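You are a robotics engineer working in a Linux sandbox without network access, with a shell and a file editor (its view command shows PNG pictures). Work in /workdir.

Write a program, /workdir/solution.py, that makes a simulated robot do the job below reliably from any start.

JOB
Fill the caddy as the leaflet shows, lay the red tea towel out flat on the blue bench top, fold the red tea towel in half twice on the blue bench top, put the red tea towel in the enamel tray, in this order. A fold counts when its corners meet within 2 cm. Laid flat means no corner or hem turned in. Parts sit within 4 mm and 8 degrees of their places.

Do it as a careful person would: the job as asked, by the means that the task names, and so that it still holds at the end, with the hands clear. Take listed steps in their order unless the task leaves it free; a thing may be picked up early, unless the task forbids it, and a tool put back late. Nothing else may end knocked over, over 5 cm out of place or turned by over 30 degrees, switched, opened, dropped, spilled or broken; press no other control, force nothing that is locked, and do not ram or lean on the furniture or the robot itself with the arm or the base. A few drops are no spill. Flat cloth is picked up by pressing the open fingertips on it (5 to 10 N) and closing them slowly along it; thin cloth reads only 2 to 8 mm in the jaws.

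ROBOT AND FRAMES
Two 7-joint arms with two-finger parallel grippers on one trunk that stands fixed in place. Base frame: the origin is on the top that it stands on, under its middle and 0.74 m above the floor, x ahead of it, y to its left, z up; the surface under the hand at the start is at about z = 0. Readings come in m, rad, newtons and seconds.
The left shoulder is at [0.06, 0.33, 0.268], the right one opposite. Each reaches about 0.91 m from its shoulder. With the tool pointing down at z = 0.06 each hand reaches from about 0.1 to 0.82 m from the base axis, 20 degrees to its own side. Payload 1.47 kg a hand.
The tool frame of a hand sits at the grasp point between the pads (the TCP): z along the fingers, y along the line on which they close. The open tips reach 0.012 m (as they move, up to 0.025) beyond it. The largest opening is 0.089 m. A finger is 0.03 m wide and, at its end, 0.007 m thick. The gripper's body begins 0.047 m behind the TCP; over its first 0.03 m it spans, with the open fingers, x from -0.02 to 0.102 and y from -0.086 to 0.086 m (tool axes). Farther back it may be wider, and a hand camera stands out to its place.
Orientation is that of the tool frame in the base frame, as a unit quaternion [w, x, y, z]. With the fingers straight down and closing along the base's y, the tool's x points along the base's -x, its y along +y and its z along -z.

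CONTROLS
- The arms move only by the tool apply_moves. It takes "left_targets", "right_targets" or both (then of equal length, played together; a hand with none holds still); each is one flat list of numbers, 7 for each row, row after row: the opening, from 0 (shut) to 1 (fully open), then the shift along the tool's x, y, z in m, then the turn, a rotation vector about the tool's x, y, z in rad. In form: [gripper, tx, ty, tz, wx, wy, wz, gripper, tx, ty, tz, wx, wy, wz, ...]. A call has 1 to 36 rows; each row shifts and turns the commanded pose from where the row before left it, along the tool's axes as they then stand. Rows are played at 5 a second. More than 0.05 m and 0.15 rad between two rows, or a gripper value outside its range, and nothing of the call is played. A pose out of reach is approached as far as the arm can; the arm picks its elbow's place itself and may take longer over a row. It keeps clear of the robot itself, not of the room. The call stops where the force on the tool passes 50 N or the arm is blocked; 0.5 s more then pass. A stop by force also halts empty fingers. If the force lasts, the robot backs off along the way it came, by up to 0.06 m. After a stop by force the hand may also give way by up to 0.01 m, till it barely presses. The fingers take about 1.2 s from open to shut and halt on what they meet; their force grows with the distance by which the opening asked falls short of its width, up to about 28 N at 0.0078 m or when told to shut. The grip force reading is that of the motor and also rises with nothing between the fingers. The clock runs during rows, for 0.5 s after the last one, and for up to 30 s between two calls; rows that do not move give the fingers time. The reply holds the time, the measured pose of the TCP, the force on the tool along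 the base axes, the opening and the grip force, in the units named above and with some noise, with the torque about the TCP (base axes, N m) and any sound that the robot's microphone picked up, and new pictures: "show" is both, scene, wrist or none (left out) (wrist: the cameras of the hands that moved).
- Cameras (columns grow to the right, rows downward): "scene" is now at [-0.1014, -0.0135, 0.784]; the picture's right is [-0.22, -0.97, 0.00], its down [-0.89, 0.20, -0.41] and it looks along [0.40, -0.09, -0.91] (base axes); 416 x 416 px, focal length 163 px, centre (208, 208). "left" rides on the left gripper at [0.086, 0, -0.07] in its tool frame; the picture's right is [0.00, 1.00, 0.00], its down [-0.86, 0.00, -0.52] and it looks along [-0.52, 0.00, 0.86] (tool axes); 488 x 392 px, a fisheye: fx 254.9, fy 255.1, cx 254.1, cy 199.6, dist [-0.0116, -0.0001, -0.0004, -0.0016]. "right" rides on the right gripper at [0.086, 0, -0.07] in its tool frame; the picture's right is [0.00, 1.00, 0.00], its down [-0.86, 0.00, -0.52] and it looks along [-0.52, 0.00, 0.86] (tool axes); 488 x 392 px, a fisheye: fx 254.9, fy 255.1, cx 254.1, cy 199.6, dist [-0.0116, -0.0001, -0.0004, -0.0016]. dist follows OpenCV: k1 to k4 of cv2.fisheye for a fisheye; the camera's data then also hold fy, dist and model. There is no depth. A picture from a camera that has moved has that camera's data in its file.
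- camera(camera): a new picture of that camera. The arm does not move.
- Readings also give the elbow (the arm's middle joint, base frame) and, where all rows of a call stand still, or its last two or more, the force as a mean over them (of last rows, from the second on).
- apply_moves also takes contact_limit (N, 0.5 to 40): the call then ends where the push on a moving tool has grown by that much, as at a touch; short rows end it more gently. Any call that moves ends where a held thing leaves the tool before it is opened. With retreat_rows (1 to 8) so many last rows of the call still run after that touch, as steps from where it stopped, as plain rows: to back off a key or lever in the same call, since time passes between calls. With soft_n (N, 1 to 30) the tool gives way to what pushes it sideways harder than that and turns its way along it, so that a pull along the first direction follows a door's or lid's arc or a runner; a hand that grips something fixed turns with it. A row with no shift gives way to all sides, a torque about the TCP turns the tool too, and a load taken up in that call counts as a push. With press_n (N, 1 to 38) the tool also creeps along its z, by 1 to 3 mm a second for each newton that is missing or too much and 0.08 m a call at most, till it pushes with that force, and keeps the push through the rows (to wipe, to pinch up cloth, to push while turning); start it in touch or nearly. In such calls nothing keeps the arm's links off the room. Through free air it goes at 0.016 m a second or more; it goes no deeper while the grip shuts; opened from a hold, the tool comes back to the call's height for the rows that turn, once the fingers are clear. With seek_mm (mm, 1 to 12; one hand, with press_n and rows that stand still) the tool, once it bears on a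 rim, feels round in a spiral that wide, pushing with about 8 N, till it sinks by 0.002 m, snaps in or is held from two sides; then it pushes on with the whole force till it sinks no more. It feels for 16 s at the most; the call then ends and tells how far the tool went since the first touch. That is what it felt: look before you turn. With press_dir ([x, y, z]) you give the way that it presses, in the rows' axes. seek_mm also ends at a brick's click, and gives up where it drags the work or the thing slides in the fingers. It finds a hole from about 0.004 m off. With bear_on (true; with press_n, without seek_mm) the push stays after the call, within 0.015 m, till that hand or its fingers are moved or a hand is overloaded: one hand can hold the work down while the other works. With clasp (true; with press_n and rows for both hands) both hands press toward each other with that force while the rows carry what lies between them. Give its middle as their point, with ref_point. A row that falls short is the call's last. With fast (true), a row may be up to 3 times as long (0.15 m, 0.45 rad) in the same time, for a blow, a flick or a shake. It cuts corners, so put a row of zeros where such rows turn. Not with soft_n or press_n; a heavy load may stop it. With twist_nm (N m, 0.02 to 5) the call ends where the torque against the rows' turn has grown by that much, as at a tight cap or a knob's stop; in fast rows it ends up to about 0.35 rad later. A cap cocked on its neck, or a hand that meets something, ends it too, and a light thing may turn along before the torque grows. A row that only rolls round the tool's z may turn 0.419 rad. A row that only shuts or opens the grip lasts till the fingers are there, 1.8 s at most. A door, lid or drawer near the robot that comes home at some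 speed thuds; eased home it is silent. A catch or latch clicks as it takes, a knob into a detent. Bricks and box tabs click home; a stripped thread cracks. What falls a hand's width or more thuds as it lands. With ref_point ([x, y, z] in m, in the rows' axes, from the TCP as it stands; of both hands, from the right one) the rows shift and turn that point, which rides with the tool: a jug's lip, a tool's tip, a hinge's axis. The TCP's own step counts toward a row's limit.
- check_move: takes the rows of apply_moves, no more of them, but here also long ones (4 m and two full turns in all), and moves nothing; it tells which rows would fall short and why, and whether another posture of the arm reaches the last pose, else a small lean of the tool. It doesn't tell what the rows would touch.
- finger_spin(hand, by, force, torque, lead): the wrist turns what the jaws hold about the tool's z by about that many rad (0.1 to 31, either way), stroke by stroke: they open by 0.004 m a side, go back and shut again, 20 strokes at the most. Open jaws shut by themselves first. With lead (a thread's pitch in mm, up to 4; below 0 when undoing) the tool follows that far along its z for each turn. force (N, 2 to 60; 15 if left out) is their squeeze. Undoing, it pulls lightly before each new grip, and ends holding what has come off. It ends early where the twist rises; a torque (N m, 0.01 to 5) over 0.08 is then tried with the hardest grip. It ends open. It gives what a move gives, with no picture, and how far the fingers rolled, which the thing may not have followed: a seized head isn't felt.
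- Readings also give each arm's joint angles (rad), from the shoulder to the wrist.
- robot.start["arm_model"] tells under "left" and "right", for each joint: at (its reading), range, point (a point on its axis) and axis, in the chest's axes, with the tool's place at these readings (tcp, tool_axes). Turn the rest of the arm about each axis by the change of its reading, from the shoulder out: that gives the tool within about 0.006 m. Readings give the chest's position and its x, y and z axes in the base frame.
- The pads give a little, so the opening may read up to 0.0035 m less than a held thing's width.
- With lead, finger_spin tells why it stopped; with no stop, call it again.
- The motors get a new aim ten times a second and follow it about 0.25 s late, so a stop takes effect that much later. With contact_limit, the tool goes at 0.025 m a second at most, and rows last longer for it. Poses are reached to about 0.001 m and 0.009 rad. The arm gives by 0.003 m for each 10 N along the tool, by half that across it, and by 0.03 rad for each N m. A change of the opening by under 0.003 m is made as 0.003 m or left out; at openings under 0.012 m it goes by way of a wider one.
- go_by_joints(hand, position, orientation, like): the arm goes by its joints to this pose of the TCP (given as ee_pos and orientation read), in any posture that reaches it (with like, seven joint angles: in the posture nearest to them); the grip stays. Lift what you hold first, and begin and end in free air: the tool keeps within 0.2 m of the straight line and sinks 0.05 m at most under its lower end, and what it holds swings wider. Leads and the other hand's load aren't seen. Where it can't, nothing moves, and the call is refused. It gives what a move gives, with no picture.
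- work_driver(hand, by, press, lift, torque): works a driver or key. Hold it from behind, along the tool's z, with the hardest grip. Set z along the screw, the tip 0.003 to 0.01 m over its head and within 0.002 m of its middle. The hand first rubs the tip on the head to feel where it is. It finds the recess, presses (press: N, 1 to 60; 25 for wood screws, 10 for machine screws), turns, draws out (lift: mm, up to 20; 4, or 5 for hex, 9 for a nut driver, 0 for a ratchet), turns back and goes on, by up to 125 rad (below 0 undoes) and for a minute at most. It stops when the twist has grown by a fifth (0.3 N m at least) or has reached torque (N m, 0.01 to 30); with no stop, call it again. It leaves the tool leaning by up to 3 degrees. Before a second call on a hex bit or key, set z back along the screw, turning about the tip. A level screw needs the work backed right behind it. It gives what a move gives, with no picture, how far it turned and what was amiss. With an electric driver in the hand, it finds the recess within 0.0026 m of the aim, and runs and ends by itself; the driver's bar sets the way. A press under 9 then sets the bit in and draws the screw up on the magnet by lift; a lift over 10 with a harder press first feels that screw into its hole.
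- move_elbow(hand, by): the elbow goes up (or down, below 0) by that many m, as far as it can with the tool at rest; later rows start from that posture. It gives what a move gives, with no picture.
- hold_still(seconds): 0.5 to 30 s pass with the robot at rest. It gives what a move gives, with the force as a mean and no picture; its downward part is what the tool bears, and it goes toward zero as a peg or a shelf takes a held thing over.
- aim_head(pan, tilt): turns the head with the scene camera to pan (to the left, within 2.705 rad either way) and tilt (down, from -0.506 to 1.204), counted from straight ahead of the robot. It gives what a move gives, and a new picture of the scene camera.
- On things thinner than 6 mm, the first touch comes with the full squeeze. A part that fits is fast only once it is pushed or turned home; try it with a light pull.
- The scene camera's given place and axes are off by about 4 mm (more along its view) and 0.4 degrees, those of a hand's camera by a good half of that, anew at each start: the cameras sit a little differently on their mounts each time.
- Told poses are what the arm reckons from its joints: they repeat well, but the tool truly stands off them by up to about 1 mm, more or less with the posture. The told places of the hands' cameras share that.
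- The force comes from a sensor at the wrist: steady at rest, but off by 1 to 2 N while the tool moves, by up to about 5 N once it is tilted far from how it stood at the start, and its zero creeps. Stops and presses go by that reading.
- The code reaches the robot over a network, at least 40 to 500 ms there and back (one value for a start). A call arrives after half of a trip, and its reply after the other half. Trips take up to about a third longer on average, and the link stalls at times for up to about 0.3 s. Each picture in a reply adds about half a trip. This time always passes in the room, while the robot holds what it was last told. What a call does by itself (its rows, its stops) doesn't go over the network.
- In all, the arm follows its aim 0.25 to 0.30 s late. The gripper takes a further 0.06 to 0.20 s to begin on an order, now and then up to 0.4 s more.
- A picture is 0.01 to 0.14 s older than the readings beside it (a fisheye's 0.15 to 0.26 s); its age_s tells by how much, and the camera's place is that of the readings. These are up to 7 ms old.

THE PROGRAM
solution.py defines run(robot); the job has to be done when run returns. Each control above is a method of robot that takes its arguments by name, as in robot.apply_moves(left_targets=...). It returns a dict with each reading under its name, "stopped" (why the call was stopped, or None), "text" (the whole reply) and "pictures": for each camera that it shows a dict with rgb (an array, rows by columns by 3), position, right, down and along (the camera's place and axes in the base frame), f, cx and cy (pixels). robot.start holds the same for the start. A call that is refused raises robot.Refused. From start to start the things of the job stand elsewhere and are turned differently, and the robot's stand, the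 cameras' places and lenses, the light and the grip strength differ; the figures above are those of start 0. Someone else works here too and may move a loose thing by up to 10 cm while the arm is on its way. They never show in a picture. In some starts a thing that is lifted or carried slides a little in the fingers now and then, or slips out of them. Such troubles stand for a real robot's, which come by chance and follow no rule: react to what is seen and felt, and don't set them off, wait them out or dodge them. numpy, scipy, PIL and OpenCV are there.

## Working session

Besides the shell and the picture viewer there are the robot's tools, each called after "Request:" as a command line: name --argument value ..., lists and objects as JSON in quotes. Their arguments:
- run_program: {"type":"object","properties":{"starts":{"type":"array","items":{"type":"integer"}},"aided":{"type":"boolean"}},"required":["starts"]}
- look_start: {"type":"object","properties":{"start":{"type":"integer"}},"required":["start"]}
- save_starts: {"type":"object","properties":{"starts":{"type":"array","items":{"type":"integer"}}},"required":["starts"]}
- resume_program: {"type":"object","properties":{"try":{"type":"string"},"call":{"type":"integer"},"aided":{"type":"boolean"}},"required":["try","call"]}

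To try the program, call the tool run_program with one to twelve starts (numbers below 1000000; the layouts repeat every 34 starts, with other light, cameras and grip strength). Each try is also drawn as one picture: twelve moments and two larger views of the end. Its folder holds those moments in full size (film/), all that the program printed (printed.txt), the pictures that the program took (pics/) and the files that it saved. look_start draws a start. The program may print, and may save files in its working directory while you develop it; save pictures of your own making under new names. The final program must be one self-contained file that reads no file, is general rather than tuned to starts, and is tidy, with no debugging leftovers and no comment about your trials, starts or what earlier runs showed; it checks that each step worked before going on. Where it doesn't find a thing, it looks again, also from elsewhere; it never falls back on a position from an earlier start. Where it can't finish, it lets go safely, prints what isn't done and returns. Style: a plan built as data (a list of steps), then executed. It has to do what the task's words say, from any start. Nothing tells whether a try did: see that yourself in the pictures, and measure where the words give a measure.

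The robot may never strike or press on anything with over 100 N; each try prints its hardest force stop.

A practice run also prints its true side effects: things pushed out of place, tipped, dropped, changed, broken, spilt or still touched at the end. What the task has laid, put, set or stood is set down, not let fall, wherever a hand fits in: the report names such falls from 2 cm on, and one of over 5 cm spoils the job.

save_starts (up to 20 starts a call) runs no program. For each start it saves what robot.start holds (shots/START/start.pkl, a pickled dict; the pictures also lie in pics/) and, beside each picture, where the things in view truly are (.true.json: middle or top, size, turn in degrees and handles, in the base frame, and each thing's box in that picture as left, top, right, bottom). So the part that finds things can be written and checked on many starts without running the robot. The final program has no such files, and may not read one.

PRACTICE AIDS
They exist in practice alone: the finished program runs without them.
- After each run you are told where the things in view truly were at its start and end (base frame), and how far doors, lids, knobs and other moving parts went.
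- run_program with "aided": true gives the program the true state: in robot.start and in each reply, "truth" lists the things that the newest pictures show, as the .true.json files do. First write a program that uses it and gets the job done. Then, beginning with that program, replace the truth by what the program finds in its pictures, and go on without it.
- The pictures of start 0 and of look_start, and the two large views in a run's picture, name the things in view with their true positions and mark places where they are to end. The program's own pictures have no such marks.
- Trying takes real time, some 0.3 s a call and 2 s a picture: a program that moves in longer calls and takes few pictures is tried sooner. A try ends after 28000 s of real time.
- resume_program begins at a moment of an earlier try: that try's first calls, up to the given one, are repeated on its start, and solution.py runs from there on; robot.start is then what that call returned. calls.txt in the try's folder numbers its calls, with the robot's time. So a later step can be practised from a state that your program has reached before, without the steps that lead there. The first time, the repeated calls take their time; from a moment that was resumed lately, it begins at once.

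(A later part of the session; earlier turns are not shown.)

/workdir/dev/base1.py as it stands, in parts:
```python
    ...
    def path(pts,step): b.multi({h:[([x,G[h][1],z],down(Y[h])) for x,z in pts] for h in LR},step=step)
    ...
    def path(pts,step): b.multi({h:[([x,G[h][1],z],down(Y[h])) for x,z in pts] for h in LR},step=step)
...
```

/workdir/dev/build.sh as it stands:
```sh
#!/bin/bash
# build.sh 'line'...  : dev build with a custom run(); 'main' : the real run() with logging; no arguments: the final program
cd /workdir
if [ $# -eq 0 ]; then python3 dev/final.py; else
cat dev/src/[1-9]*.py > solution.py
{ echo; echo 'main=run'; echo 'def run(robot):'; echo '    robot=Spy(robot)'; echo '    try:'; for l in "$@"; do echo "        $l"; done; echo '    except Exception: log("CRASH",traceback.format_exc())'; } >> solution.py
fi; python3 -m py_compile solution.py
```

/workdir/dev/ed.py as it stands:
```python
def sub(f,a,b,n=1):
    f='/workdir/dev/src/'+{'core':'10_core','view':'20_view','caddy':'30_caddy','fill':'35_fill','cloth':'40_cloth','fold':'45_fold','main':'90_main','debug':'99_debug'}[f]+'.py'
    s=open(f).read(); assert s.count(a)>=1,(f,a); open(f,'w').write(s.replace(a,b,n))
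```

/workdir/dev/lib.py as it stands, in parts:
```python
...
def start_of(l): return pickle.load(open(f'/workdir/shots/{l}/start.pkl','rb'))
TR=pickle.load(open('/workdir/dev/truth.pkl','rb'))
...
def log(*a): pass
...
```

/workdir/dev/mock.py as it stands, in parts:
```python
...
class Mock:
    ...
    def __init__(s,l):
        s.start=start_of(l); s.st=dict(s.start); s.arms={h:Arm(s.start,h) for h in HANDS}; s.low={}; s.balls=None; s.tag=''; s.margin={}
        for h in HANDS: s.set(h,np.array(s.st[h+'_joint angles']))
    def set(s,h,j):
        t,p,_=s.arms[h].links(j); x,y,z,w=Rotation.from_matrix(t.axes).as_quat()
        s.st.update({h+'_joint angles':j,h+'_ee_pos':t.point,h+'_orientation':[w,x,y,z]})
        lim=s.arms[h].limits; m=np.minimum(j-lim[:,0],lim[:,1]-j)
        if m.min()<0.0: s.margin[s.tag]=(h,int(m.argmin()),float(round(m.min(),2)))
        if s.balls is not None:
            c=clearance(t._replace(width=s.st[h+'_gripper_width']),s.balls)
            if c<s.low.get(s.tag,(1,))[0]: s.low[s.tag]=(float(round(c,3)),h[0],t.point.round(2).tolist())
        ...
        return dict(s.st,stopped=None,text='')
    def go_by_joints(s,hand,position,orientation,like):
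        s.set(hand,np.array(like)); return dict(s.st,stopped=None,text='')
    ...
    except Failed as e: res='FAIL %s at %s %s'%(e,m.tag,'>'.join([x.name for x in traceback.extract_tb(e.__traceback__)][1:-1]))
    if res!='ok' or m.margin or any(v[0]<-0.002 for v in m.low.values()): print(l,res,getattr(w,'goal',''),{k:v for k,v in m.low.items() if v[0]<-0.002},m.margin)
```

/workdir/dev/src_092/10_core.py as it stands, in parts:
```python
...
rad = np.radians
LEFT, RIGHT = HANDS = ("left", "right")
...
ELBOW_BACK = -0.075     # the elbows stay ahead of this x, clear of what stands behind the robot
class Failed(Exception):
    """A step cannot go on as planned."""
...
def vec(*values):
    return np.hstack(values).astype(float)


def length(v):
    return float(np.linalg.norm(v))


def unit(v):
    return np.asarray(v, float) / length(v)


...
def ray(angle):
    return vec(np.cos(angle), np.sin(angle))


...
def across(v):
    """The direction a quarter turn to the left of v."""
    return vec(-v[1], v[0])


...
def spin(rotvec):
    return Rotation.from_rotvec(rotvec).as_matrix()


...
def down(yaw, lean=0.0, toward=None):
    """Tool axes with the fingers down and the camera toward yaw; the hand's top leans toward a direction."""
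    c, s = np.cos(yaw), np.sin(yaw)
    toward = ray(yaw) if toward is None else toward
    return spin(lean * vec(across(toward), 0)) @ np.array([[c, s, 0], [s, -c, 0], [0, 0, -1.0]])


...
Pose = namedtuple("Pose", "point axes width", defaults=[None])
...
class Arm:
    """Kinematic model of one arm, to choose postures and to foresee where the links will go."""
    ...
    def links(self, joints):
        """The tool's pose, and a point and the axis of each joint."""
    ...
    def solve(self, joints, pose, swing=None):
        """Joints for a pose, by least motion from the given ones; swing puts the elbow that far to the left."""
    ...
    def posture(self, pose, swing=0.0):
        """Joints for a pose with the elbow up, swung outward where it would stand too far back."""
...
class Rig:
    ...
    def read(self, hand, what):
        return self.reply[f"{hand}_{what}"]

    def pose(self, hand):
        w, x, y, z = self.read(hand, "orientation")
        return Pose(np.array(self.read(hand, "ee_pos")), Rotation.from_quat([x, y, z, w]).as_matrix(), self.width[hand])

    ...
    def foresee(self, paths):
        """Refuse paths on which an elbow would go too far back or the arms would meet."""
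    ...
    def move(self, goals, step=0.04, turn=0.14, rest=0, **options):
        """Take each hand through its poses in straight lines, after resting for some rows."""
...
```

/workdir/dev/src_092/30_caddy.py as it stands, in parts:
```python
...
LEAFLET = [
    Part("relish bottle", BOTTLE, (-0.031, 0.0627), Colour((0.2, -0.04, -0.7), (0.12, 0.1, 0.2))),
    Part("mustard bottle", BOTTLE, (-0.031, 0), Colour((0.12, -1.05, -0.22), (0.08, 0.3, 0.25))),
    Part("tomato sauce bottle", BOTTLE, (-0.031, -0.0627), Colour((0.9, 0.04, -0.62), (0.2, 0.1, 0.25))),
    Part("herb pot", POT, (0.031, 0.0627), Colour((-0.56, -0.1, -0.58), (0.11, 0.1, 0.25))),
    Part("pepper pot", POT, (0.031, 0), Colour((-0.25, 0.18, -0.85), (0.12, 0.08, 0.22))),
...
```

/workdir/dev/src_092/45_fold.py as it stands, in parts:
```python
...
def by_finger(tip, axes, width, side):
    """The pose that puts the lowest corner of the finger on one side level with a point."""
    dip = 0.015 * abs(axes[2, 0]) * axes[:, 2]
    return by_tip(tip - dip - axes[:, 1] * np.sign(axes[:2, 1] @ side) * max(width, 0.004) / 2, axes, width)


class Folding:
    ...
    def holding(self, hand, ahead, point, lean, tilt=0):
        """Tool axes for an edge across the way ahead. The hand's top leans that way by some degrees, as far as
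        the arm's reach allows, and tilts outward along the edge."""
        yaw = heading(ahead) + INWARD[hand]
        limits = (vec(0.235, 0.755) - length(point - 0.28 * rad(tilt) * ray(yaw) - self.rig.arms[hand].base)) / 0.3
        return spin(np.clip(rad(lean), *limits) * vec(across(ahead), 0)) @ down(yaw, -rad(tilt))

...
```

```bash
cd /workdir; L=runs/094_start1025/log.txt; grep -n -A32 "STEP put the pepper" $L | cut -c1-210; echo; L=runs/094_start1026/log.txt; python3 dev/sum.py 094;  grep -A200 "STEP put the towel in" $L | cut -c1-230 | head -90
```

```text
117:STEP put the pepper pot in the caddy call 71
118-pose [ 0.1718 -0.4205  0.06  ] yaw 15 lean 25 room 0.017
119-  #72 go_by r [0.1719, -0.4207, 0.21] F [0.7, 0.1, -0.3] w 0.0435 0.1 t 121.4 elb [-0.05 -0.11  0.44]
120-  #73 apply r [0.1711, -0.4205, 0.1401] F [0.7, 0.5, 0.3] w 0.0515 0.0 t 122.4 elb [-0.04 -0.12  0.46]
121-  #74 pic 18 right
122-STILL 0.46 0.56 err [-1.2 -1.5  0. ] tilt 0
123-    err [-1.2 -0.8  0. ] tilt 0
124-  #75 apply r [0.1724, -0.4194, 0.0597] F [0.6, 0.1, -0.1] w 0.0515 0.1 t 127.4 elb [-0.02 -0.21  0.53]
125-  #76 apply r [0.1724, -0.4195, 0.0597] F [0.8, 0.0, 0.3] w 0.0315 26.8 t 128.8 elb [-0.02 -0.21  0.53]
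126-TROUBLE the arms have no room for a move
127-  >> stopped in row 1 (right hand): the force on the tool changed by as much as was asked; the commanded pose now lies on the row's line, as far along as the tool got
128-  #77 apply r [0.1723, -0.4195, 0.0597] F [0.2, 0.2, 0.7] w 0.0315 26.6 t 129.8 elb [-0.02 -0.21  0.53]
129-  #78 apply r [0.1723, -0.4194, 0.0596] F [0.7, 0.2, -0.2] w 0.0515 0.0 t 130.9 elb [-0.02 -0.21  0.53]
130-  #79 apply r [0.173, -0.4198, 0.0901] F [0.6, 0.5, -0.2] w 0.0515 0.1 t 132.0 elb [-0.05 -0.19  0.51]
131-TROUBLE the arms have no room for a move
132-  #80 apply r [0.1729, -0.4198, 0.09] F [0.5, 0.4, -0.3] w 0.0715 0.0 t 133.4 elb [-0.05 -0.19  0.51]
133-  #81 apply r [0.173, -0.4197, 0.09] F [0.4, 0.4, -0.3] w 0.0715 0.0 t 134.4 elb [-0.05 -0.19  0.51]
134-TROUBLE the arms have no room for a move
135-  #82 apply r [0.173, -0.4197, 0.0899] F [0.4, 0.5, -0.3] w 0.0887 0.1 t 135.6 elb [-0.05 -0.19  0.51]
136-  #83 apply r [0.1729, -0.4199, 0.0899] F [0.1, 0.0, 0.0] w 0.0887 0.1 t 136.6 elb [-0.05 -0.19  0.51]
137-TROUBLE the arms have no room for a move
138-  #84 apply r [0.173, -0.4198, 0.0899] F [0.1, 0.2, -0.1] w 0.0887 0.2 t 137.5 elb [-0.05 -0.19  0.51]
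139-  #85 apply r [0.173, -0.4198, 0.0899] F [0.2, 0.3, 0.0] w 0.0887 0.1 t 138.5 elb [-0.05 -0.19  0.51]
140-TROUBLE the arms have no room for a move
141-  #86 apply r [0.173, -0.4198, 0.0899] F [0.2, 0.0, 0.0] w 0.0887 0.1 t 139.3 elb [-0.05 -0.19  0.51]
142-  #87 apply r [0.173, -0.4198, 0.0899] F [0.0, 0.2, -0.1] w 0.0887 0.1 t 140.3 elb [-0.05 -0.19  0.51]
143-TROUBLE the arms have no room for a move
144-  #88 apply r [0.173, -0.4198, 0.0899] F [0.1, 0.1, -0.1] w 0.0887 0.0 t 141.1 elb [-0.05 -0.19  0.51]
145-  #89 apply r [0.1728, -0.4197, 0.091] F [0.2, 0.2, -0.1] w 0.0887 0.0 t 142.1 elb [-0.05 -0.19  0.51]
146-TROUBLE the arms have no room for a move
147-  #90 apply r [0.1728, -0.4196, 0.0909] F [0.3, 0.0, -0.1] w 0.0887 0.1 t 142.9 elb [-0.05 -0.19  0.51]
148-  #91 apply r [0.1728, -0.4196, 0.0909] F [0.3, 0.1, 0.1] w 0.0887 0.1 t 143.9 elb [-0.05 -0.19  0.51]
149-TROUBLE the arms have no room for a move

1025 | short | out | TROUBLE the arms have no room for a move | TROUBLE the arms have no room for a move | TROUBLE the arms have no room for a move | TROUBLE the arms have no room for a move | TROUBLE the arms have no room for a move | TROUBLE the arms have no room for a move | TROUBLE the arms have no room for a move | TROUBLE the arms have no room for a move | FAILED Traceback (most recent call last):
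1026 | flat 1.0/0.01 n1 | short [-2 1] | f1 [1 -3 2] [-1 -2 2] | out 03,04 | f2 11 | TROUBLE stopped in row 6 (right hand): the held thing left the tool; t | RETRY a pose is out of the right arm's reach | FAILED Traceback (most recent call last):
STEP put the towel in the tray call 281
  #282 go_by r [0.3804, 0.0684, 0.3301] F [-0.4, 0.4, 0.0] w 0.0853 0.0 t 590.6 elb [ 0.11 -0.26  0.55]
  #283 pic 60 right
TRAY score 0.74
  #284 go_by r [0.3957, 0.1301, 0.2297] F [-0.1, 0.8, 0.3] w 0.0853 0.0 t 593.4 elb [ 0.15 -0.21  0.53]
  #285 pic 61 right
TRAY score 0.85
TRAY (array([ 3., -3.]), np.float64(0.0))
  #286 go_by r [0.5838, -0.188, 0.1299] F [-0.3, 0.7, 0.2] w 0.0853 0.1 t 596.7 elb [ 0.2  -0.29  0.53]
  #287 apply r [0.5788, -0.1873, 0.0] F [0.2, 0.4, 0.4] w 0.088 0.1 t 599.3 elb [ 0.33 -0.28  0.39]
  #288 apply r [0.5595, -0.1863, 0.0418] F [0.2, 0.5, -0.1] w 0.088 0.1 t 604.2 elb [ 0.31 -0.28  0.43]
  #289 apply r [0.5977, -0.1886, 0.032] F [-0.8, 0.9, 2.3] w 0.0061 7.4 t 607.0 elb [ 0.32 -0.28  0.41]
GRIP [0.0061]
  #290 apply r [0.4324, -0.1798, 0.284] F [-0.6, 0.6, -0.4] w 0.0053 3.6 t 611.5 elb [ 0.03 -0.33  0.56]
GRIP [0.0053]
  #291 apply r [0.381, 0.1556, 0.1604] F [-0.2, 0.6, -0.3] w 0.0053 3.9 t 619.6 elb [ 0.21 -0.21  0.49]
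  #292 apply r [0.4877, 0.1549, 0.0463] F [0.3, 0.7, 0.6] w 0.0053 3.7 t 622.6 elb [ 0.29 -0.15  0.33]
GRIP [0.0053]
  #293 apply r [0.4968, 0.155, 0.0461] F [0.0, 0.6, 0.2] w 0.0399 0.0 t 624.6 elb [ 0.29 -0.14  0.3 ]
RETRY a pose is out of the right arm's reach
  #294 apply l [0.3301, 0.5001, 0.1998] F [0.1, -0.4, 0.0] w 0.0888 0.0 t 626.2 elb [-0.02  0.28  0.55]
  #295 apply l [0.3301, 0.5001, 0.1998] F [0.0, -0.4, 0.0] w 0.0888 0.2 t 627.4 elb [-0.02  0.28  0.55]
  #296 apply r [0.4967, 0.1551, 0.0461] F [-0.2, 0.7, 0.2] w 0.0601 0.0 t 628.8 elb [ 0.29 -0.14  0.3 ]
FAILED Traceback (most recent call last):
  File "solution.py", line 1379, in execute
    return step.action()
           ~~~~~~~~~~~^^
  File "solution.py", line 1346, in put_in_tray
    self.unhand([RIGHT], ray(self.tray.angle), 0.04)
    ~~~~~~~~~~~^^^^^^^^^^^^^^^^^^^^^^^^^^^^^^^^^^^^^
  File "solution.py", line 1150, in unhand
    self.rig.shift(hands, 0.04 * UP, step=0.014)
    ~~~~~~~~~~~~~~^^^^^^^^^^^^^^^^^^^^^^^^^^^^^^
  File "solution.py", line 247, in shift
    return self.move({hand: [Pose(p.point + offset, p.axes, width)] for hand, p in poses.items()}, **options)
           ~~~~~~~~~^^^^^^^^^^^^^^^^^^^^^^^^^^^^^^^^^^^^^^^^^^^^^^^^^^^^^^^^^^^^^^^^^^^^^^^^^^^^^^^^^^^^^^^^^
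  File "solution.py", line 243, in move
    return self.play(paths, **options)
           ~~~~~~~~~^^^^^^^^^^^^^^^^^^
  File "solution.py", line 211, in play
    self.foresee(paths)
    ~~~~~~~~~~~~^^^^^^^
  File "solution.py", line 201, in foresee
    raise Failed(f"a pose is out of the {hand} arm's reach")
<run_path>.Failed: a pose is out of the right arm's reach

During handling of the above exception, another exception occurred:

Traceback (most recent call last):
  File "solution.py", line 1395, in run
    execute(rig, step)
    ~~~~~~~^^^^^^^^^^^
  File "solution.py", line 1385, in execute
    rig.let_go(HANDS)
    ~~~~~~~~~~^^^^^^^
  File "solution.py", line 299, in let_go
    self.withdraw(hand)
    ~~~~~~~~~~~~~^^^^^^
  File "solution.py", line 289, in withdraw
    self.move({hand: [Pose(vec(point[:2], z), turn) for z, turn in (
    ~~~~~~~~~^^^^^^^^^^^^^^^^^^^^^^^^^^^^^^^^^^^^^^^^^^^^^^^^^^^^^^^
  File "solution.py", line 243, in move
    return self.play(paths, **options)
           ~~~~~~~~~^^^^^^^^^^^^^^^^^^
  File "solution.py", line 211, in play
    self.foresee(paths)
    ~~~~~~~~~~~~^^^^^^^
  File "solution.py", line 201, in foresee
    raise Failed(f"a pose is out of the {hand} arm's reach")
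<run_path>.Failed: a pose is out of the right arm's reach

  #297 apply l [0.3301, 0.5001, 0.1998] F [-0.1, -0.4, 0.0] w 0.0888 0.1 t 629.9 elb [-0.02  0.28  0.55]
  #298 apply l [0.3301, 0.5001, 0.1998] F [-0.2, -0.4, 0.0] w 0.0888 0.1 t 631.1 elb [-0.02  0.28  0.55]
  #299 apply r [0.4963, 0.1553, 0.046] F [-1.7, 0.9, 0.5] w 0.0796 0.1 t 632.5 elb [ 0.29 -0.14  0.3 ]
```

```bash
cd /workdir; cat dev/lib.py | head -30; cat > dev/t2.py <<'EOF'
exec(open('/workdir/dev/lib.py').read())
st=start_of(6); a=Arm(st,RIGHT)
print(a.points.round(3)); print(a.axes.round(2)); print(a.limits.round(2)); print(a.tool.point)
def show(j):
    t,p,_=a.links(j); print(np.round(j,2),'elb',p[3].round(3),'wr',p[5].round(3),'d %.4f'%length(p[5]-p[1]))
# greatest shoulder-wrist distance
j=np.zeros(7); best=max((length(a.links(vec(0,0,0,q,0,0,0))[1][5]-a.points[1]),q) for q in np.arange(-0.5,1,0.01)); print(best)
for lean in (25,22,18,14,10):
    for z in (0.046,0.086):
        j=a.posture(Pose(vec(0.4968,0.155,z),spin(rad(lean)*vec(0,1,0))@down(rad(90))))
        print(lean,z,end=' '); show(j) if j is not None else print(None)
print('near base')
P=lambda z:Pose(vec(0.172,-0.42,z),down(rad(15),rad(25)))
j=a.posture(P(0.21)); show(j)
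for z in (0.18,0.14,0.1,0.06,0.1,0.14,0.18,0.21): j=a.solve(j,P(z)); print(z,end=' '); show(j)
EOF
python3 dev/t2.py
```

```text
import glob,pickle,os,sys
_src=''.join(open(f).read() for f in sorted(glob.glob('/workdir/dev/src/[1-8]*.py')))
exec(compile(_src,'solution_src','exec'))
np.set_printoptions(precision=4, suppress=True, linewidth=200)
def start_of(l): return pickle.load(open(f'/workdir/shots/{l}/start.pkl','rb'))
TR=pickle.load(open('/workdir/dev/truth.pkl','rb'))
import json
def shots(run):
    """list of dicts with view() maker"""
    S=pickle.load(open(f'{run}/shots.pkl','rb'))
    fs=[f for f in sorted(glob.glob(f'{run}/pics/*.png')) if not os.path.basename(f).startswith('000_')]
    for s,f in zip(S,fs[-len(S):]): s['file']=f
    return S
def view_of(s,mount=np.zeros(6)):
    j=json.load(open(s['file'].replace('.png','.json'))); j['rgb']=cv2.imread(s['file'])[:,:,::-1].copy()
    h=s['cam']; st=s['state']; w,x,y,z=st[h+'_orientation']
    return View(j,mount,Pose(np.array(st[h+'_ee_pos']),Rotation.from_quat([x,y,z,w]).as_matrix(),st[h+'_gripper_width']))
def sheet(ims,cols,out='/tmp/o.png'):
    ims=[np.clip(i if i.ndim==3 else np.dstack([i]*3),0,255).astype(np.uint8) for i in ims]
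    H=max(i.shape[0] for i in ims);W=max(i.shape[1] for i in ims)
    ims=[cv2.copyMakeBorder(i,0,H-i.shape[0],0,W-i.shape[1],0) for i in ims]
    while len(ims)%cols: ims.append(ims[0]*0)
    cv2.imwrite(out,np.vstack([np.hstack(ims[i:i+cols]) for i in range(0,len(ims),cols)])[:,:,::-1])
def log(*a): pass
def error(*a): pass
TAG=['']
def note(*a): pass
[[ 0.06  -0.33   0.268]
 [ 0.06  -0.33   0.268]
 [ 0.056 -0.253  0.551]
 [ 0.057 -0.304  0.564]
 [ 0.066 -0.654  0.563]
 [ 0.066 -0.654  0.563]
 [ 0.069 -0.73   0.466]]
[[ 0.    0.    1.  ]
 [ 1.    0.05  0.  ]
 [-0.01  0.26  0.96]
 [ 1.    0.03  0.01]
 [ 0.03 -0.97 -0.22]
 [ 1.    0.03 -0.  ]
 [-0.   -0.   -1.  ]]
[[-3.05  3.05]
 [-2.02  2.06]
 [-3.05  3.05]
 [-0.05  3.16]
 [-3.05  3.05]
 [-1.66  3.11]
 [-3.05  3.05]]
[ 0.0686 -0.7306  0.3162]
(0.6488304202935756, np.float64(0.4000000000000008))
25 0.046 None
25 0.086 None
22 0.046 None
22 0.086 None
18 0.046 [ 0.89  1.13 -0.31  0.83  0.49  1.47 -0.96] elb [ 0.252 -0.117  0.349] wr [0.514 0.112 0.3  ] d 0.6340
18 0.086 [ 0.9   1.09 -0.35  0.78  0.51  1.56 -0.95] elb [ 0.25  -0.119  0.359] wr [0.514 0.111 0.34 ] d 0.6371
14 0.046 [ 0.87  1.03 -0.18  0.99  0.33  1.33 -0.92] elb [ 0.246 -0.124  0.375] wr [0.498 0.109 0.3  ] d 0.6209
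14 0.086 [ 0.88  0.98 -0.19  0.96  0.33  1.41 -0.91] elb [ 0.242 -0.127  0.387] wr [0.498 0.108 0.34 ] d 0.6241
10 0.046 [ 0.86  0.96 -0.11  1.12  0.22  1.21 -0.87] elb [ 0.24  -0.13   0.394] wr [0.482 0.106 0.299] d 0.6079
10 0.086 [ 0.86  0.91 -0.11  1.09  0.22  1.28 -0.86] elb [ 0.236 -0.135  0.408] wr [0.483 0.106 0.339] d 0.6112
near base
[-1.06 -1.13  0.61  2.79  0.17  1.63 -1.1 ] elb [-0.035 -0.1    0.432] wr [ 0.225 -0.336  0.448] d 0.2445
0.18 [-1.04 -1.12  0.67  2.86  0.22  1.55 -1.07] elb [-0.037 -0.102  0.433] wr [ 0.224 -0.337  0.419] d 0.2229
0.14 [-1.02 -1.07  0.75  2.95  0.29  1.42 -1.04] elb [-0.035 -0.108  0.442] wr [ 0.222 -0.339  0.38 ] d 0.1971
0.1 [-1.01 -0.97  0.85  3.02  0.38  1.27 -1.  ] elb [-0.025 -0.12   0.461] wr [ 0.22  -0.341  0.341] d 0.1763
0.06 [-1.05 -0.81  0.98  3.06  0.45  1.07 -0.95] elb [ 0.002 -0.141  0.49 ] wr [ 0.218 -0.344  0.302] d 0.1624
0.1 [-1.01 -0.98  0.85  3.02  0.38  1.27 -1.  ] elb [-0.025 -0.12   0.461] wr [ 0.22  -0.341  0.341] d 0.1764
0.14 [-1.02 -1.07  0.75  2.95  0.3   1.43 -1.04] elb [-0.035 -0.107  0.441] wr [ 0.222 -0.339  0.38 ] d 0.1972
0.18 [-1.04 -1.12  0.67  2.86  0.22  1.55 -1.08] elb [-0.035 -0.101  0.432] wr [ 0.224 -0.337  0.419] d 0.2229
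0.21 [-1.07 -1.14  0.62  2.79  0.17  1.63 -1.11] elb [-0.033 -0.098  0.43 ] wr [ 0.225 -0.335  0.448] d 0.2446
```

```bash
cd /workdir; python3 - <<'EOF'
s=open('dev/mock.py').read()
s=s.replace("        lim=s.arms[h].limits;","        k=(s.tag,h[0]); s.far[k]=max(s.far.get(k,0),float(length(p[5]-p[1])))\n        lim=s.arms[h].limits;").replace("s.margin={}\n","s.margin={}; s.far={}\n")
s=s.replace("if res!='ok' or m.margin or","far={k:round(v,3) for k,v in m.far.items() if v>0.632}\n    if far: print(l,'stretch',far)\n    if res!='ok' or m.margin or")
s=s.replace("    far={k","    far={k")
open('dev/mock.py','w').write(s)
EOF
time python3 dev/mock.py 0 5 6 7 11 23 33 2>&1 | cut -c1-300
```

```text
5 stretch {('turn_s8', 'r'): 0.633}
6 stretch {('turn_s8', 'r'): 0.633, ('turn_s10', 'r'): 0.646}
11 stretch {('turn_s8', 'r'): 0.633}
real	0m25.247s
user	0m25.098s
sys	0m0.260s
```

```bash
cd /workdir/dev; python3 - <<'EOF'
from ed import sub
sub('core','''    def balls(self, joints):''','''    def stretch(self, pose):
        """How far the wrist is from the shoulder at a pose."""
        x, y, z = (self.tool.point - self.points[5]) @ self.tool.axes
        way = (pose.point - self.points[1]) @ pose.axes
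        return np.hypot(length(way[:2]) - np.hypot(x, y), way[2] - z)

    def balls(self, joints):''')
sub('core','''    def foresee(self, paths):
        """Refuse paths on which an elbow would go too far back or the arms would meet."""
        joints = {hand: np.array(self.read(hand, "joint angles")) for hand in HANDS}
        count = len(next(iter(paths.values())))
        room_now = None
        for index in [*range(0, count - 1, 2), count - 1]:
            for hand in paths:
                joints[hand] = self.arms[hand].solve(joints[hand], paths[hand][index])
                if joints[hand] is None:
                    raise Failed(f"a pose is out of the {hand} arm's reach")
            (a, ra), (b, rb) = (self.arms[hand].balls(joints[hand]) for hand in HANDS)
            room = (min(self.arms[hand].links(joints[hand])[1][3, 0] for hand in paths) - ELBOW_BACK,
                    (np.linalg.norm(a[:, None] - b, axis=2) - ra[:, None] - rb).min())
            room_now = room_now or room
            if any(later < min(0, now - 0.003) for later, now in zip(room, room_now)):
                raise Failed("the arms have no room for a move")

    def play(self, paths, **options):
        """Play one row between each two poses of each hand's path. With contact_limit, tells if it touched."""
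        self.foresee(paths)
''','''    def foresee(self, paths):
        """Refuse paths that are out of reach or on which the arms would meet; tell whose elbow would go too far back."""
        joints = {hand: np.array(self.read(hand, "joint angles")) for hand in HANDS}
        count, rooms = len(next(iter(paths.values()))), []
        for index in [*range(0, count - 1, 2), count - 1]:
            for hand in paths:
                joints[hand] = self.arms[hand].solve(joints[hand], paths[hand][index])
                if joints[hand] is None:
                    raise Failed(f"a pose is out of the {hand} arm's reach")
            (a, ra), (b, rb) = (self.arms[hand].balls(joints[hand]) for hand in HANDS)
            rooms.append([(cdist(a, b) - ra[:, None] - rb).min(),
                          *(self.arms[hand].links(joints[hand])[1][3, 0] - ELBOW_BACK for hand in paths)])
        meeting, *cramped = np.min(rooms, 0) < np.minimum(0, vec(rooms[0]) - 0.003)
        if meeting:
            raise Failed("the arms would meet")
        return next(compress(paths, cramped), None)

    def make_way(self, paths):
        """Swing an elbow down and aside till it has room on the paths."""
        for _ in range(5):
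            hand = self.foresee(paths)
            if hand is None:
                return
            log("ELBOW", hand)
            self.reply = self.robot.move_elbow(hand=hand, by=-0.03)
        raise Failed("an elbow has no room for a move")

    def play(self, paths, **options):
        """Play one row between each two poses of each hand's path. With contact_limit, tells if it touched."""
        self.make_way(paths)
''')
sub('core','from functools import partial\n','from functools import partial\nfrom itertools import compress\n')
EOF
cd ..; cat > dev/t2.py <<'EOF'
exec(open('/workdir/dev/lib.py').read())
st=start_of(6); a=Arm(st,RIGHT)
for lean in (18,14,10):
    P=Pose(vec(0.4968,0.155,0.046),spin(rad(lean)*vec(0,1,0))@down(rad(90))); t,p,_=a.links(a.posture(P)); print(lean,length(p[5]-p[1]),a.stretch(P))
for h,pt,tilt in ((LEFT,vec(0.62,-0.12),25),(LEFT,vec(0.62,-0.10),25),(LEFT,vec(0.62,-0.07),25),(RIGHT,vec(0.62,-0.19),0),(RIGHT,vec(0.62,-0.14),0),(RIGHT,vec(0.62,-0.52),0)):
  a=Arm(st,h)
  for lean in (31,24,22,20):
    P=by_finger(vec(pt+(0.01,0),-0.012),spin(rad(lean)*vec(0,1,0))@down(rad(-90 if h==LEFT else 90),-rad(tilt)),0.088,vec(1,0)); j=a.posture(P)
    if j is not None: t,p,_=a.links(j); print(h,pt,lean,'%.4f %.4f'%(length(p[5]-p[1]),a.stretch(P)))
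    else: print(h,pt,lean,None,a.stretch(P))
EOF
python3 dev/t2.py; grep -h BERTH runs/092_*/log.txt | awk 'NR%5==1' | head -14
```

```text
18 0.634029404847268 0.6326722392250402
14 0.6208987639443682 0.6199947559849837
10 0.6079314861260363 0.6074686609222609
left [ 0.62 -0.12] 31 None 0.6650388835755615
left [ 0.62 -0.12] 24 None 0.6383344176851534
left [ 0.62 -0.12] 22 0.6358 0.6308
left [ 0.62 -0.12] 20 0.6288 0.6232
left [ 0.62 -0.1 ] 31 None 0.6563327295593095
left [ 0.62 -0.1 ] 24 0.6346 0.6292
left [ 0.62 -0.1 ] 22 0.6273 0.6215
left [ 0.62 -0.1 ] 20 0.6200 0.6138
left [ 0.62 -0.07] 31 None 0.6441494768939404
left [ 0.62 -0.07] 24 0.6227 0.6164
left [ 0.62 -0.07] 22 0.6150 0.6085
left [ 0.62 -0.07] 20 0.6074 0.6006
right [ 0.62 -0.19] 31 0.6157 0.6152
right [ 0.62 -0.19] 24 0.5815 0.5811
right [ 0.62 -0.19] 22 0.5716 0.5714
right [ 0.62 -0.19] 20 0.5619 0.5617
right [ 0.62 -0.14] 31 0.6275 0.6268
right [ 0.62 -0.14] 24 0.5940 0.5934
right [ 0.62 -0.14] 22 0.5844 0.5839
right [ 0.62 -0.14] 20 0.5746 0.5744
right [ 0.62 -0.52] 31 0.6275 0.6268
right [ 0.62 -0.52] 24 0.5939 0.5934
right [ 0.62 -0.52] 22 0.5843 0.5838
right [ 0.62 -0.52] 20 0.5745 0.5743
BERTH [ 0.414 -0.308] room 0.012
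BERTH [ 0.412 -0.245] room 0.001
BERTH [ 0.41  -0.308] room 0.012
BERTH [ 0.363 -0.306] room 0.010
BERTH [ 0.414 -0.257] room 0.010
BERTH [ 0.413 -0.308] room 0.012
BERTH [ 0.413 -0.308] room 0.012
BERTH [ 0.413 -0.306] room 0.012
BERTH [ 0.415 -0.206] room 0.012
BERTH [ 0.413 -0.308] room 0.012
BERTH [ 0.364 -0.259] room 0.009
BERTH [ 0.413 -0.305] room 0.007
```

```bash
cd /workdir/dev; python3 - <<'EOF'
from ed import sub
sub('core','''    def stretch(self, pose):
        """How far the wrist is from the shoulder at a pose."""
        x, y, z = (self.tool.point - self.points[5]) @ self.tool.axes
        way = (pose.point - self.points[1]) @ pose.axes
        return np.hypot(length(way[:2]) - np.hypot(x, y), way[2] - z)

''','')
sub('fold','''vec(0.235, 0.755) - length(point - 0.28 * rad(tilt) * ray(yaw) - self.rig.arms[hand].base)) / 0.3''','''vec(0.235, 0.735) - length(point - 0.37 * rad(tilt) * ray(yaw) - self.rig.arms[hand].base)) / 0.3''')
s=open('mock.py').read()
s=s.replace("    def go_by_joints(","    def move_elbow(s,hand,by): raise Failed('elbow')\n    def go_by_joints(").replace("if v>0.632","if v>0.636")
open('mock.py','w').write(s)
EOF
cd ..; time python3 dev/mock.py 2>&1 | cut -c1-300
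dev/build.sh 'rig=Rig(robot); RIG[0]=rig' 'rig.rise([RIGHT],0.208,step=0.025)' 'rig.swing(RIGHT,Pose(vec(0.52,-0.71,0.208),down(rad(-18),rad(25))),step=0.03)' 'rig.swing(RIGHT,Pose(vec(0.172,-0.42,0.208),down(rad(15),rad(25))),step=0.03)' 'rig.rise([RIGHT],0.05,step=0.01,contact_limit=3)' 'rig.let_go([RIGHT])' 'Filling(rig).look_round(LOOKOUTS[0])'
```

```text
real	2m30.477s
user	2m29.438s
sys	0m1.061s
```

Request:
resume_program --try "094_start1025" --call 76 --aided true

```text
start 1025: the program ran to its end; ended at 136 s after 5 calls; force stops 0; side effects: caddy pepper is still touched; picture: runs/095_start1025/film.png
truly, at the start (base frame, m): sauce caddy middle [0.489, -0.702, 0.017], turned 72.0 degrees; tomato sauce bottle middle [0.545, -0.511, 0.065], turned 68.0 degrees; mustard bottle middle [0.377, -0.495, 0.065], turned -7.0 degrees; relish bottle middle [0.251, -0.675, 0.065], turned 42.0 degrees; salt pot middle [0.307, -0.471, 0.035], turned 157.0 degrees; pepper pot middle [0.173, -0.419, 0.035], turned -152.0 degrees; herb pot middle [0.357, -0.771, 0.035], turned 91.0 degrees; red tea towel middle [0.373, -0.258, 0.003], its own corners [[0.445, -0.219, 0.002], [0.19, -0.054, 0.004], [0.361, -0.283, 0.002], [0.551, -0.463, 0.004]], 72% lying open; blue bench top top [0.24, -0.25, 0.0], turned 90.0 degrees; towel tray top [0.395, 0.095, 0.004], turned 90.0 degrees; leaflet middle [0.065, -0.679, 0.133], turned 81.0 degrees; enamel tray middle [0.395, 0.095, 0.015], turned 90.0 degrees
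truly, at the end (base frame, m): sauce caddy middle [0.489, -0.702, 0.017], turned 72.0 degrees; tomato sauce bottle middle [0.442, -0.755, 0.073], turned 65.0 degrees; mustard bottle middle [0.461, -0.692, 0.073], turned -9.0 degrees; relish bottle middle [0.479, -0.633, 0.073], turned 39.0 degrees; salt pot middle [0.307, -0.471, 0.035], turned 157.0 degrees; pepper pot middle [0.173, -0.42, 0.035], turned -152.0 degrees; herb pot middle [0.54, -0.65, 0.043], turned -167.0 degrees; red tea towel middle [0.373, -0.258, 0.003], its own corners [[0.445, -0.219, 0.002], [0.19, -0.054, 0.004], [0.361, -0.283, 0.002], [0.551, -0.463, 0.004]], 72% lying open; blue bench top top [0.24, -0.25, 0.0], turned 90.0 degrees; towel tray top [0.395, 0.095, 0.004], turned 90.0 degrees; leaflet middle [0.065, -0.679, 0.133], turned 81.0 degrees
```

```bash
cd /workdir; cut -c1-240 runs/095_start1025/log.txt
```

```text
ELBOW right
  #1 move_ r [0.1727, -0.4199, 0.0596] F [0.7, -0.1, 0.2] w 0.0315 27.3 t 130.9 elb [-0.09 -0.44  0.5 ]
ELBOW right
  #2 move_ r [0.1726, -0.42, 0.0597] F [0.7, 0.2, -0.3] w 0.0315 26.9 t 132.2 elb [-0.1  -0.45  0.49]
ELBOW right
  #3 move_ r [0.1726, -0.42, 0.0597] F [0.5, 0.1, -0.4] w 0.0315 26.8 t 133.4 elb [-0.1  -0.46  0.49]
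ELBOW right
  #4 move_ r [0.1724, -0.4198, 0.0596] F [0.3, 0.2, -0.6] w 0.0315 27.1 t 134.4 elb [-0.11 -0.49  0.46]
ELBOW right
  #5 move_ r [0.1722, -0.4201, 0.0599] F [0.0, -0.2, 0.0] w 0.0315 26.9 t 135.6 elb [-0.11 -0.51  0.44]
CRASH Traceback (most recent call last):
  File "solution.py", line 1537, in run
    rig.rise([RIGHT],0.208,step=0.025)
    ~~~~~~~~^^^^^^^^^^^^^^^^^^^^^^^^^^
  File "solution.py", line 263, in rise
    return self.move({hand: [Pose(vec(p.point[:2], z), p.axes)] for hand, p in poses.items()}, **options)
           ~~~~~~~~~^^^^^^^^^^^^^^^^^^^^^^^^^^^^^^^^^^^^^^^^^^^^^^^^^^^^^^^^^^^^^^^^^^^^^^^^^^^^^^^^^^^^^
  File "solution.py", line 254, in move
    return self.play(paths, **options)
           ~~~~~~~~~^^^^^^^^^^^^^^^^^^
  File "solution.py", line 222, in play
    self.make_way(paths)
    ~~~~~~~~~~~~~^^^^^^^
  File "solution.py", line 218, in make_way
    raise Failed("an elbow has no room for a move")
<run_path>.Failed: an elbow has no room for a move
```

```bash
cd /workdir; for d in $(ls -d runs/*_start{5,39,209,243,311} 2>/dev/null | tail -4); do echo $d; grep -A14 "STEP put the pepper" $d/log.txt | grep -E "^pose|go_by|apply|TROUB" | cut -c1-150 | head -8; done
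cat > dev/t3.py <<'EOF'
exec(open('/workdir/dev/lib.py').read())
L=[]
for l in range(34):
    for p in LEAFLET:
        c=np.array(TR[l][p.name]['centre'][:2]); L.append((round(length(c-(0.06,-0.33)),3),l,p.name,c))
for x in sorted(L,key=lambda x:x[0])[:14]: print(x)
EOF
python3 dev/t3.py
```

```text
runs/057_start5
runs/078_start39
pose [ 0.1734 -0.421   0.06  ] yaw -15 lean 18 room 0.016
  #65 go_by r [0.1734, -0.4207, 0.2094] F [0.5, -0.4, -1.0] w 0.0437 0.1 t 119.0 elb [-0.04 -0.13  0.46]
  #66 apply r [0.1729, -0.4206, 0.1402] F [0.5, -0.4, -0.4] w 0.0515 0.0 t 120.2 elb [-0.04 -0.14  0.48]
  #68 apply r [0.1742, -0.4217, 0.0608] F [0.4, -0.1, -1.0] w 0.0515 0.0 t 125.4 elb [-0.01 -0.19  0.52]
  #69 apply r [0.1741, -0.4216, 0.0609] F [0.1, 0.1, -0.2] w 0.0315 28.4 t 127.0 elb [-0.01 -0.19  0.52]
  #70 apply r [0.1743, -0.4221, 0.2075] F [0.4, -0.2, -1.6] w 0.0315 27.8 t 129.1 elb [-0.05 -0.13  0.47]
  #71 apply r [0.5201, -0.7151, 0.2061] F [0.3, 0.0, -1.9] w 0.0315 27.8 t 133.5 elb [ 0.24 -0.51  0.43]
  #73 apply r [0.5192, -0.7135, 0.1126] F [0.1, -0.6, -1.1] w 0.0315 27.6 t 135.7 elb [ 0.23 -0.52  0.42]
runs/083_start243
runs/089_start243
pose [ 0.1718 -0.4193  0.06  ] yaw -15 lean 18 room 0.014
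  #68 go_by r [0.1718, -0.4189, 0.2101] F [0.3, -0.6, 0.2] w 0.0437 0.1 t 125.8 elb [-0.05 -0.13  0.46]
  #69 apply r [0.1717, -0.4196, 0.1403] F [0.1, -0.3, 0.5] w 0.0516 0.1 t 126.9 elb [-0.04 -0.14  0.47]
  #71 apply r [0.171, -0.4193, 0.06] F [0.2, -0.6, 0.0] w 0.0516 0.0 t 131.5 elb [-0.01 -0.18  0.52]
  #72 apply r [0.171, -0.4193, 0.06] F [0.4, -0.8, 0.1] w 0.0316 28.0 t 132.9 elb [-0.01 -0.18  0.52]
  #73 apply r [0.171, -0.4184, 0.2081] F [0.1, -0.5, -0.8] w 0.0316 27.9 t 134.7 elb [-0.05 -0.13  0.46]
  #74 apply r [0.5176, -0.7135, 0.2084] F [0.1, -0.4, -0.6] w 0.0316 27.9 t 138.6 elb [ 0.24 -0.51  0.43]
  #76 apply r [0.5177, -0.7139, 0.1123] F [0.4, -0.6, -0.7] w 0.0316 27.8 t 140.4 elb [ 0.23 -0.52  0.42]
(0.132, 18, 'relish bottle', array([ 0.109, -0.453]))
(0.142, 3, 'relish bottle', array([ 0.15, -0.44]))
(0.144, 5, 'pepper pot', array([ 0.173, -0.419]))
(0.145, 19, 'tomato sauce bottle', array([ 0.136, -0.453]))
(0.151, 7, 'tomato sauce bottle', array([ 0.12 , -0.469]))
(0.174, 31, 'tomato sauce bottle', array([ 0.211, -0.416]))
(0.178, 32, 'pepper pot', array([ 0.201, -0.439]))
(0.181, 10, 'herb pot', array([ 0.174, -0.47 ]))
(0.188, 23, 'salt pot', array([ 0.172, -0.481]))
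(0.205, 19, 'relish bottle', array([ 0.213, -0.467]))
(0.213, 1, 'tomato sauce bottle', array([ 0.208, -0.483]))
(0.222, 33, 'relish bottle', array([ 0.19, -0.51]))
(0.228, 17, 'tomato sauce bottle', array([ 0.237, -0.473]))
(0.237, 16, 'salt pot', array([ 0.29 , -0.388]))
```

```bash
cd /workdir; cat > dev/t2.py <<'EOF'
exec(open('/workdir/dev/lib.py').read())
st=start_of(5); a=Arm(st,RIGHT)
P=lambda z,out=0,lean=25,side=0:Pose(vec(0.1724,-0.4195,z)+out*vec(unit(vec(0.112,-0.09)),0),spin(rad(side)*vec(across(unit(vec(0.112,-0.09))),0))@down(rad(15),rad(lean)))
j0=a.posture(P(0.06))
for sw in np.arange(0,0.25,0.01):
    j=a.solve(j0,P(0.06),sw)
    if j is not None and abs(a.links(j)[1][3][1]+0.21)<0.006: print(sw,j,a.links(j)[1][3],a.links(j)[1][5]); js=j
for out,lean,side in ((0,25,0),(0.03,25,0),(0.06,25,0),(0.09,25,0),(0,40,0),(0,25,15),(0.03,25,15),(0,0,0)):
    j=js; r=[]
    for t in np.linspace(0,1,9)[1:]:
        j=a.solve(j,P(0.06+0.15*t,out*t,25+(lean-25)*t,side*t)); r.append(a.links(j)[1][3][0])
    print(out,lean,side,np.round(r,3))
# joints path from 0.09
j=a.solve(js,P(0.085)); g=a.posture(P(0.21))
print(np.array([vec(a.links(j+(g-j)*t)[0].point,a.links(j+(g-j)*t)[1][3,0]) for t in np.linspace(0,1,7)]))
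EOF
python3 dev/t2.py
```

```text
0.04 [-0.7612 -0.637   0.563   3.0797  0.0923  0.9919 -0.6786] [-0.0209 -0.2139  0.5299] [ 0.2091 -0.3603  0.3086]
0 25 0 [-0.04  -0.055 -0.066 -0.074 -0.079 -0.083 -0.085 -0.085]
0.03 25 0 [-0.035 -0.044 -0.051 -0.054 -0.056 -0.057 -0.056 -0.055]
0.06 25 0 [-0.029 -0.034 -0.036 -0.036 -0.035 -0.033 -0.029 -0.026]
0.09 25 0 [-0.024 -0.024 -0.022 -0.019 -0.014 -0.01  -0.004  0.001]
0 40 0 [-0.03  -0.037 -0.04  -0.042 -0.042 -0.041 -0.04  -0.037]
0 25 15 [-0.029 -0.033 -0.035 -0.035 -0.034 -0.032 -0.029 -0.025]
0.03 25 15 [-0.023 -0.023 -0.021 -0.018 -0.013 -0.008 -0.003  0.003]
0 0 0 [-0.056 -0.085 -0.105 -0.119 -0.127 -0.131 -0.133 -0.134]
[[ 0.1724 -0.4195  0.085  -0.0456]
 [ 0.1764 -0.4245  0.1061 -0.0488]
 [ 0.1783 -0.4279  0.1275 -0.0501]
 [ 0.1786 -0.4292  0.149  -0.0493]
 [ 0.1775 -0.4283  0.1701 -0.0464]
 [ 0.1753 -0.4251  0.1906 -0.0417]
 [ 0.1724 -0.4195  0.21   -0.035 ]]
```

```bash
cd /workdir/dev; python3 - <<'EOF'
from ed import sub
sub('core','from itertools import compress\n','')
sub('core','''        """Refuse paths that are out of reach or on which the arms would meet; tell whose elbow would go too far back."""''','''        """Refuse paths that are out of reach, or on which the arms would meet or an elbow would go too far back."""''')
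sub('core','''            raise Failed("the arms would meet")
        return next(compress(paths, cramped), None)

    def make_way(self, paths):
        """Swing an elbow down and aside till it has room on the paths."""
        for _ in range(5):
            hand = self.foresee(paths)
            if hand is None:
                return
            log("ELBOW", hand)
            self.reply = self.robot.move_elbow(hand=hand, by=-0.03)
        raise Failed("an elbow has no room for a move")
''','''            raise Failed("the arms would meet")
        if any(cramped):
            raise Cramped("an elbow has no room for a move")
''')
sub('core','        self.make_way(paths)\n','        self.foresee(paths)\n')
sub('core','''    """A step cannot go on as planned."""
''','''    """A step cannot go on as planned."""


class Cramped(Failed):
    """An elbow would go too far back."""
''')
sub('core','''        """Move hands straight up or down to a height."""
        poses = {hand: self.pose(hand) for hand in hands}
        return self.move({hand: [Pose(vec(p.point[:2], z), p.axes)] for hand, p in poses.items()}, **options)
''','''        """Move hands straight up or down to a height; they lean outward as they go if an elbow needs the room."""
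        def goal(hand, lean):
            point, axes, _ = self.pose(hand)
            return Pose(vec(point[:2], z), leaning(lean, unit(point[:2] - self.arms[hand].base)) @ axes)

        for lean in (0, 0.2, 0.4):
            with suppress(Cramped):
                return self.move({hand: [goal(hand, lean)] for hand in hands}, **options)
        return self.move({hand: [goal(hand, 0.6)] for hand in hands}, **options)
''')
sub('core','''def down(yaw, lean=0.0, toward=None):''','''def leaning(angle, toward):
    """The turn that leans the top of a thing toward a level direction."""
    return spin(angle * vec(across(toward), 0))


def down(yaw, lean=0.0, toward=None):''')
sub('core','''    toward = ray(yaw) if toward is None else toward
    return spin(lean * vec(across(toward), 0)) @ np.array(''','''    return leaning(lean, ray(yaw) if toward is None else toward) @ np.array(''')
sub('fold','''spin(np.clip(rad(lean), *limits) * vec(across(ahead), 0)) @''','''leaning(np.clip(rad(lean), *limits), ahead) @''')
EOF
cd ..; dev/build.sh 'rig=Rig(robot); RIG[0]=rig' 'rig.rise([RIGHT],0.208,step=0.025)' 'rig.swing(RIGHT,Pose(vec(0.52,-0.71,0.208),down(rad(-18),rad(25))),step=0.03)' 'rig.swing(RIGHT,Pose(vec(0.172,-0.42,0.208),down(rad(15),rad(25))),step=0.03)' 'rig.rise([RIGHT],0.05,step=0.01,contact_limit=3)' 'rig.let_go([RIGHT])' 'Filling(rig).look_round(LOOKOUTS[0])'
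```

```text
(no output)
```

Request:
resume_program --try "094_start1025" --call 76 --aided true

```text
start 1025: the program ran to its end; ended at 131 s after 1 calls; force stops 0; side effects: caddy pepper is still touched; picture: runs/096_start1025/film.png
truly, at the start (base frame, m): sauce caddy middle [0.489, -0.702, 0.017], turned 72.0 degrees; tomato sauce bottle middle [0.545, -0.511, 0.065], turned 68.0 degrees; mustard bottle middle [0.377, -0.495, 0.065], turned -7.0 degrees; relish bottle middle [0.251, -0.675, 0.065], turned 42.0 degrees; salt pot middle [0.307, -0.471, 0.035], turned 157.0 degrees; pepper pot middle [0.173, -0.419, 0.035], turned -152.0 degrees; herb pot middle [0.357, -0.771, 0.035], turned 91.0 degrees; red tea towel middle [0.373, -0.258, 0.003], its own corners [[0.445, -0.219, 0.002], [0.19, -0.054, 0.004], [0.361, -0.283, 0.002], [0.551, -0.463, 0.004]], 72% lying open; blue bench top top [0.24, -0.25, 0.0], turned 90.0 degrees; towel tray top [0.395, 0.095, 0.004], turned 90.0 degrees; leaflet middle [0.065, -0.679, 0.133], turned 81.0 degrees; enamel tray middle [0.395, 0.095, 0.015], turned 90.0 degrees
truly, at the end (base frame, m): sauce caddy middle [0.489, -0.702, 0.017], turned 72.0 degrees; salt pot middle [0.307, -0.471, 0.035], turned 157.0 degrees; pepper pot middle [0.17, -0.416, 0.184], turned -152.0 degrees; red tea towel middle [0.373, -0.258, 0.003], its own corners [[0.445, -0.219, 0.002], [0.19, -0.054, 0.004], [0.361, -0.283, 0.002], [0.551, -0.463, 0.004]], 72% lying open; blue bench top top [0.24, -0.25, 0.0], turned 90.0 degrees; towel tray top [0.395, 0.095, 0.004], turned 90.0 degrees; leaflet middle [0.065, -0.679, 0.133], turned 81.0 degrees
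```

```bash
cd /workdir; cut -c1-200 runs/096_start1025/log.txt | head -40
```

```text
  #1 apply r [0.1728, -0.4196, 0.2083] F [0.6, 0.3, -0.9] w 0.0315 26.9 t 130.6 elb [-0.04 -0.18  0.51]
CRASH Traceback (most recent call last):
  File "solution.py", line 1542, in run
    rig.swing(RIGHT,Pose(vec(0.52,-0.71,0.208),down(rad(-18),rad(25))),step=0.03)
    ~~~~~~~~~^^^^^^^^^^^^^^^^^^^^^^^^^^^^^^^^^^^^^^^^^^^^^^^^^^^^^^^^^^^^^^^^^^^^
  File "solution.py", line 276, in swing
    return self.move({hand: [half, goal] if abs(turn) > 2 else [goal]}, **options)
           ~~~~~~~~~^^^^^^^^^^^^^^^^^^^^^^^^^^^^^^^^^^^^^^^^^^^^^^^^^^^^^^^^^^^^^^
  File "solution.py", line 252, in move
    return self.play(paths, **options)
           ~~~~~~~~~^^^^^^^^^^^^^^^^^^
  File "solution.py", line 220, in play
    self.foresee(paths)
    ~~~~~~~~~~~~^^^^^^^
  File "solution.py", line 208, in foresee
    raise Failed(f"a pose is out of the {hand} arm's reach")
<run_path>.Failed: a pose is out of the right arm's reach
```

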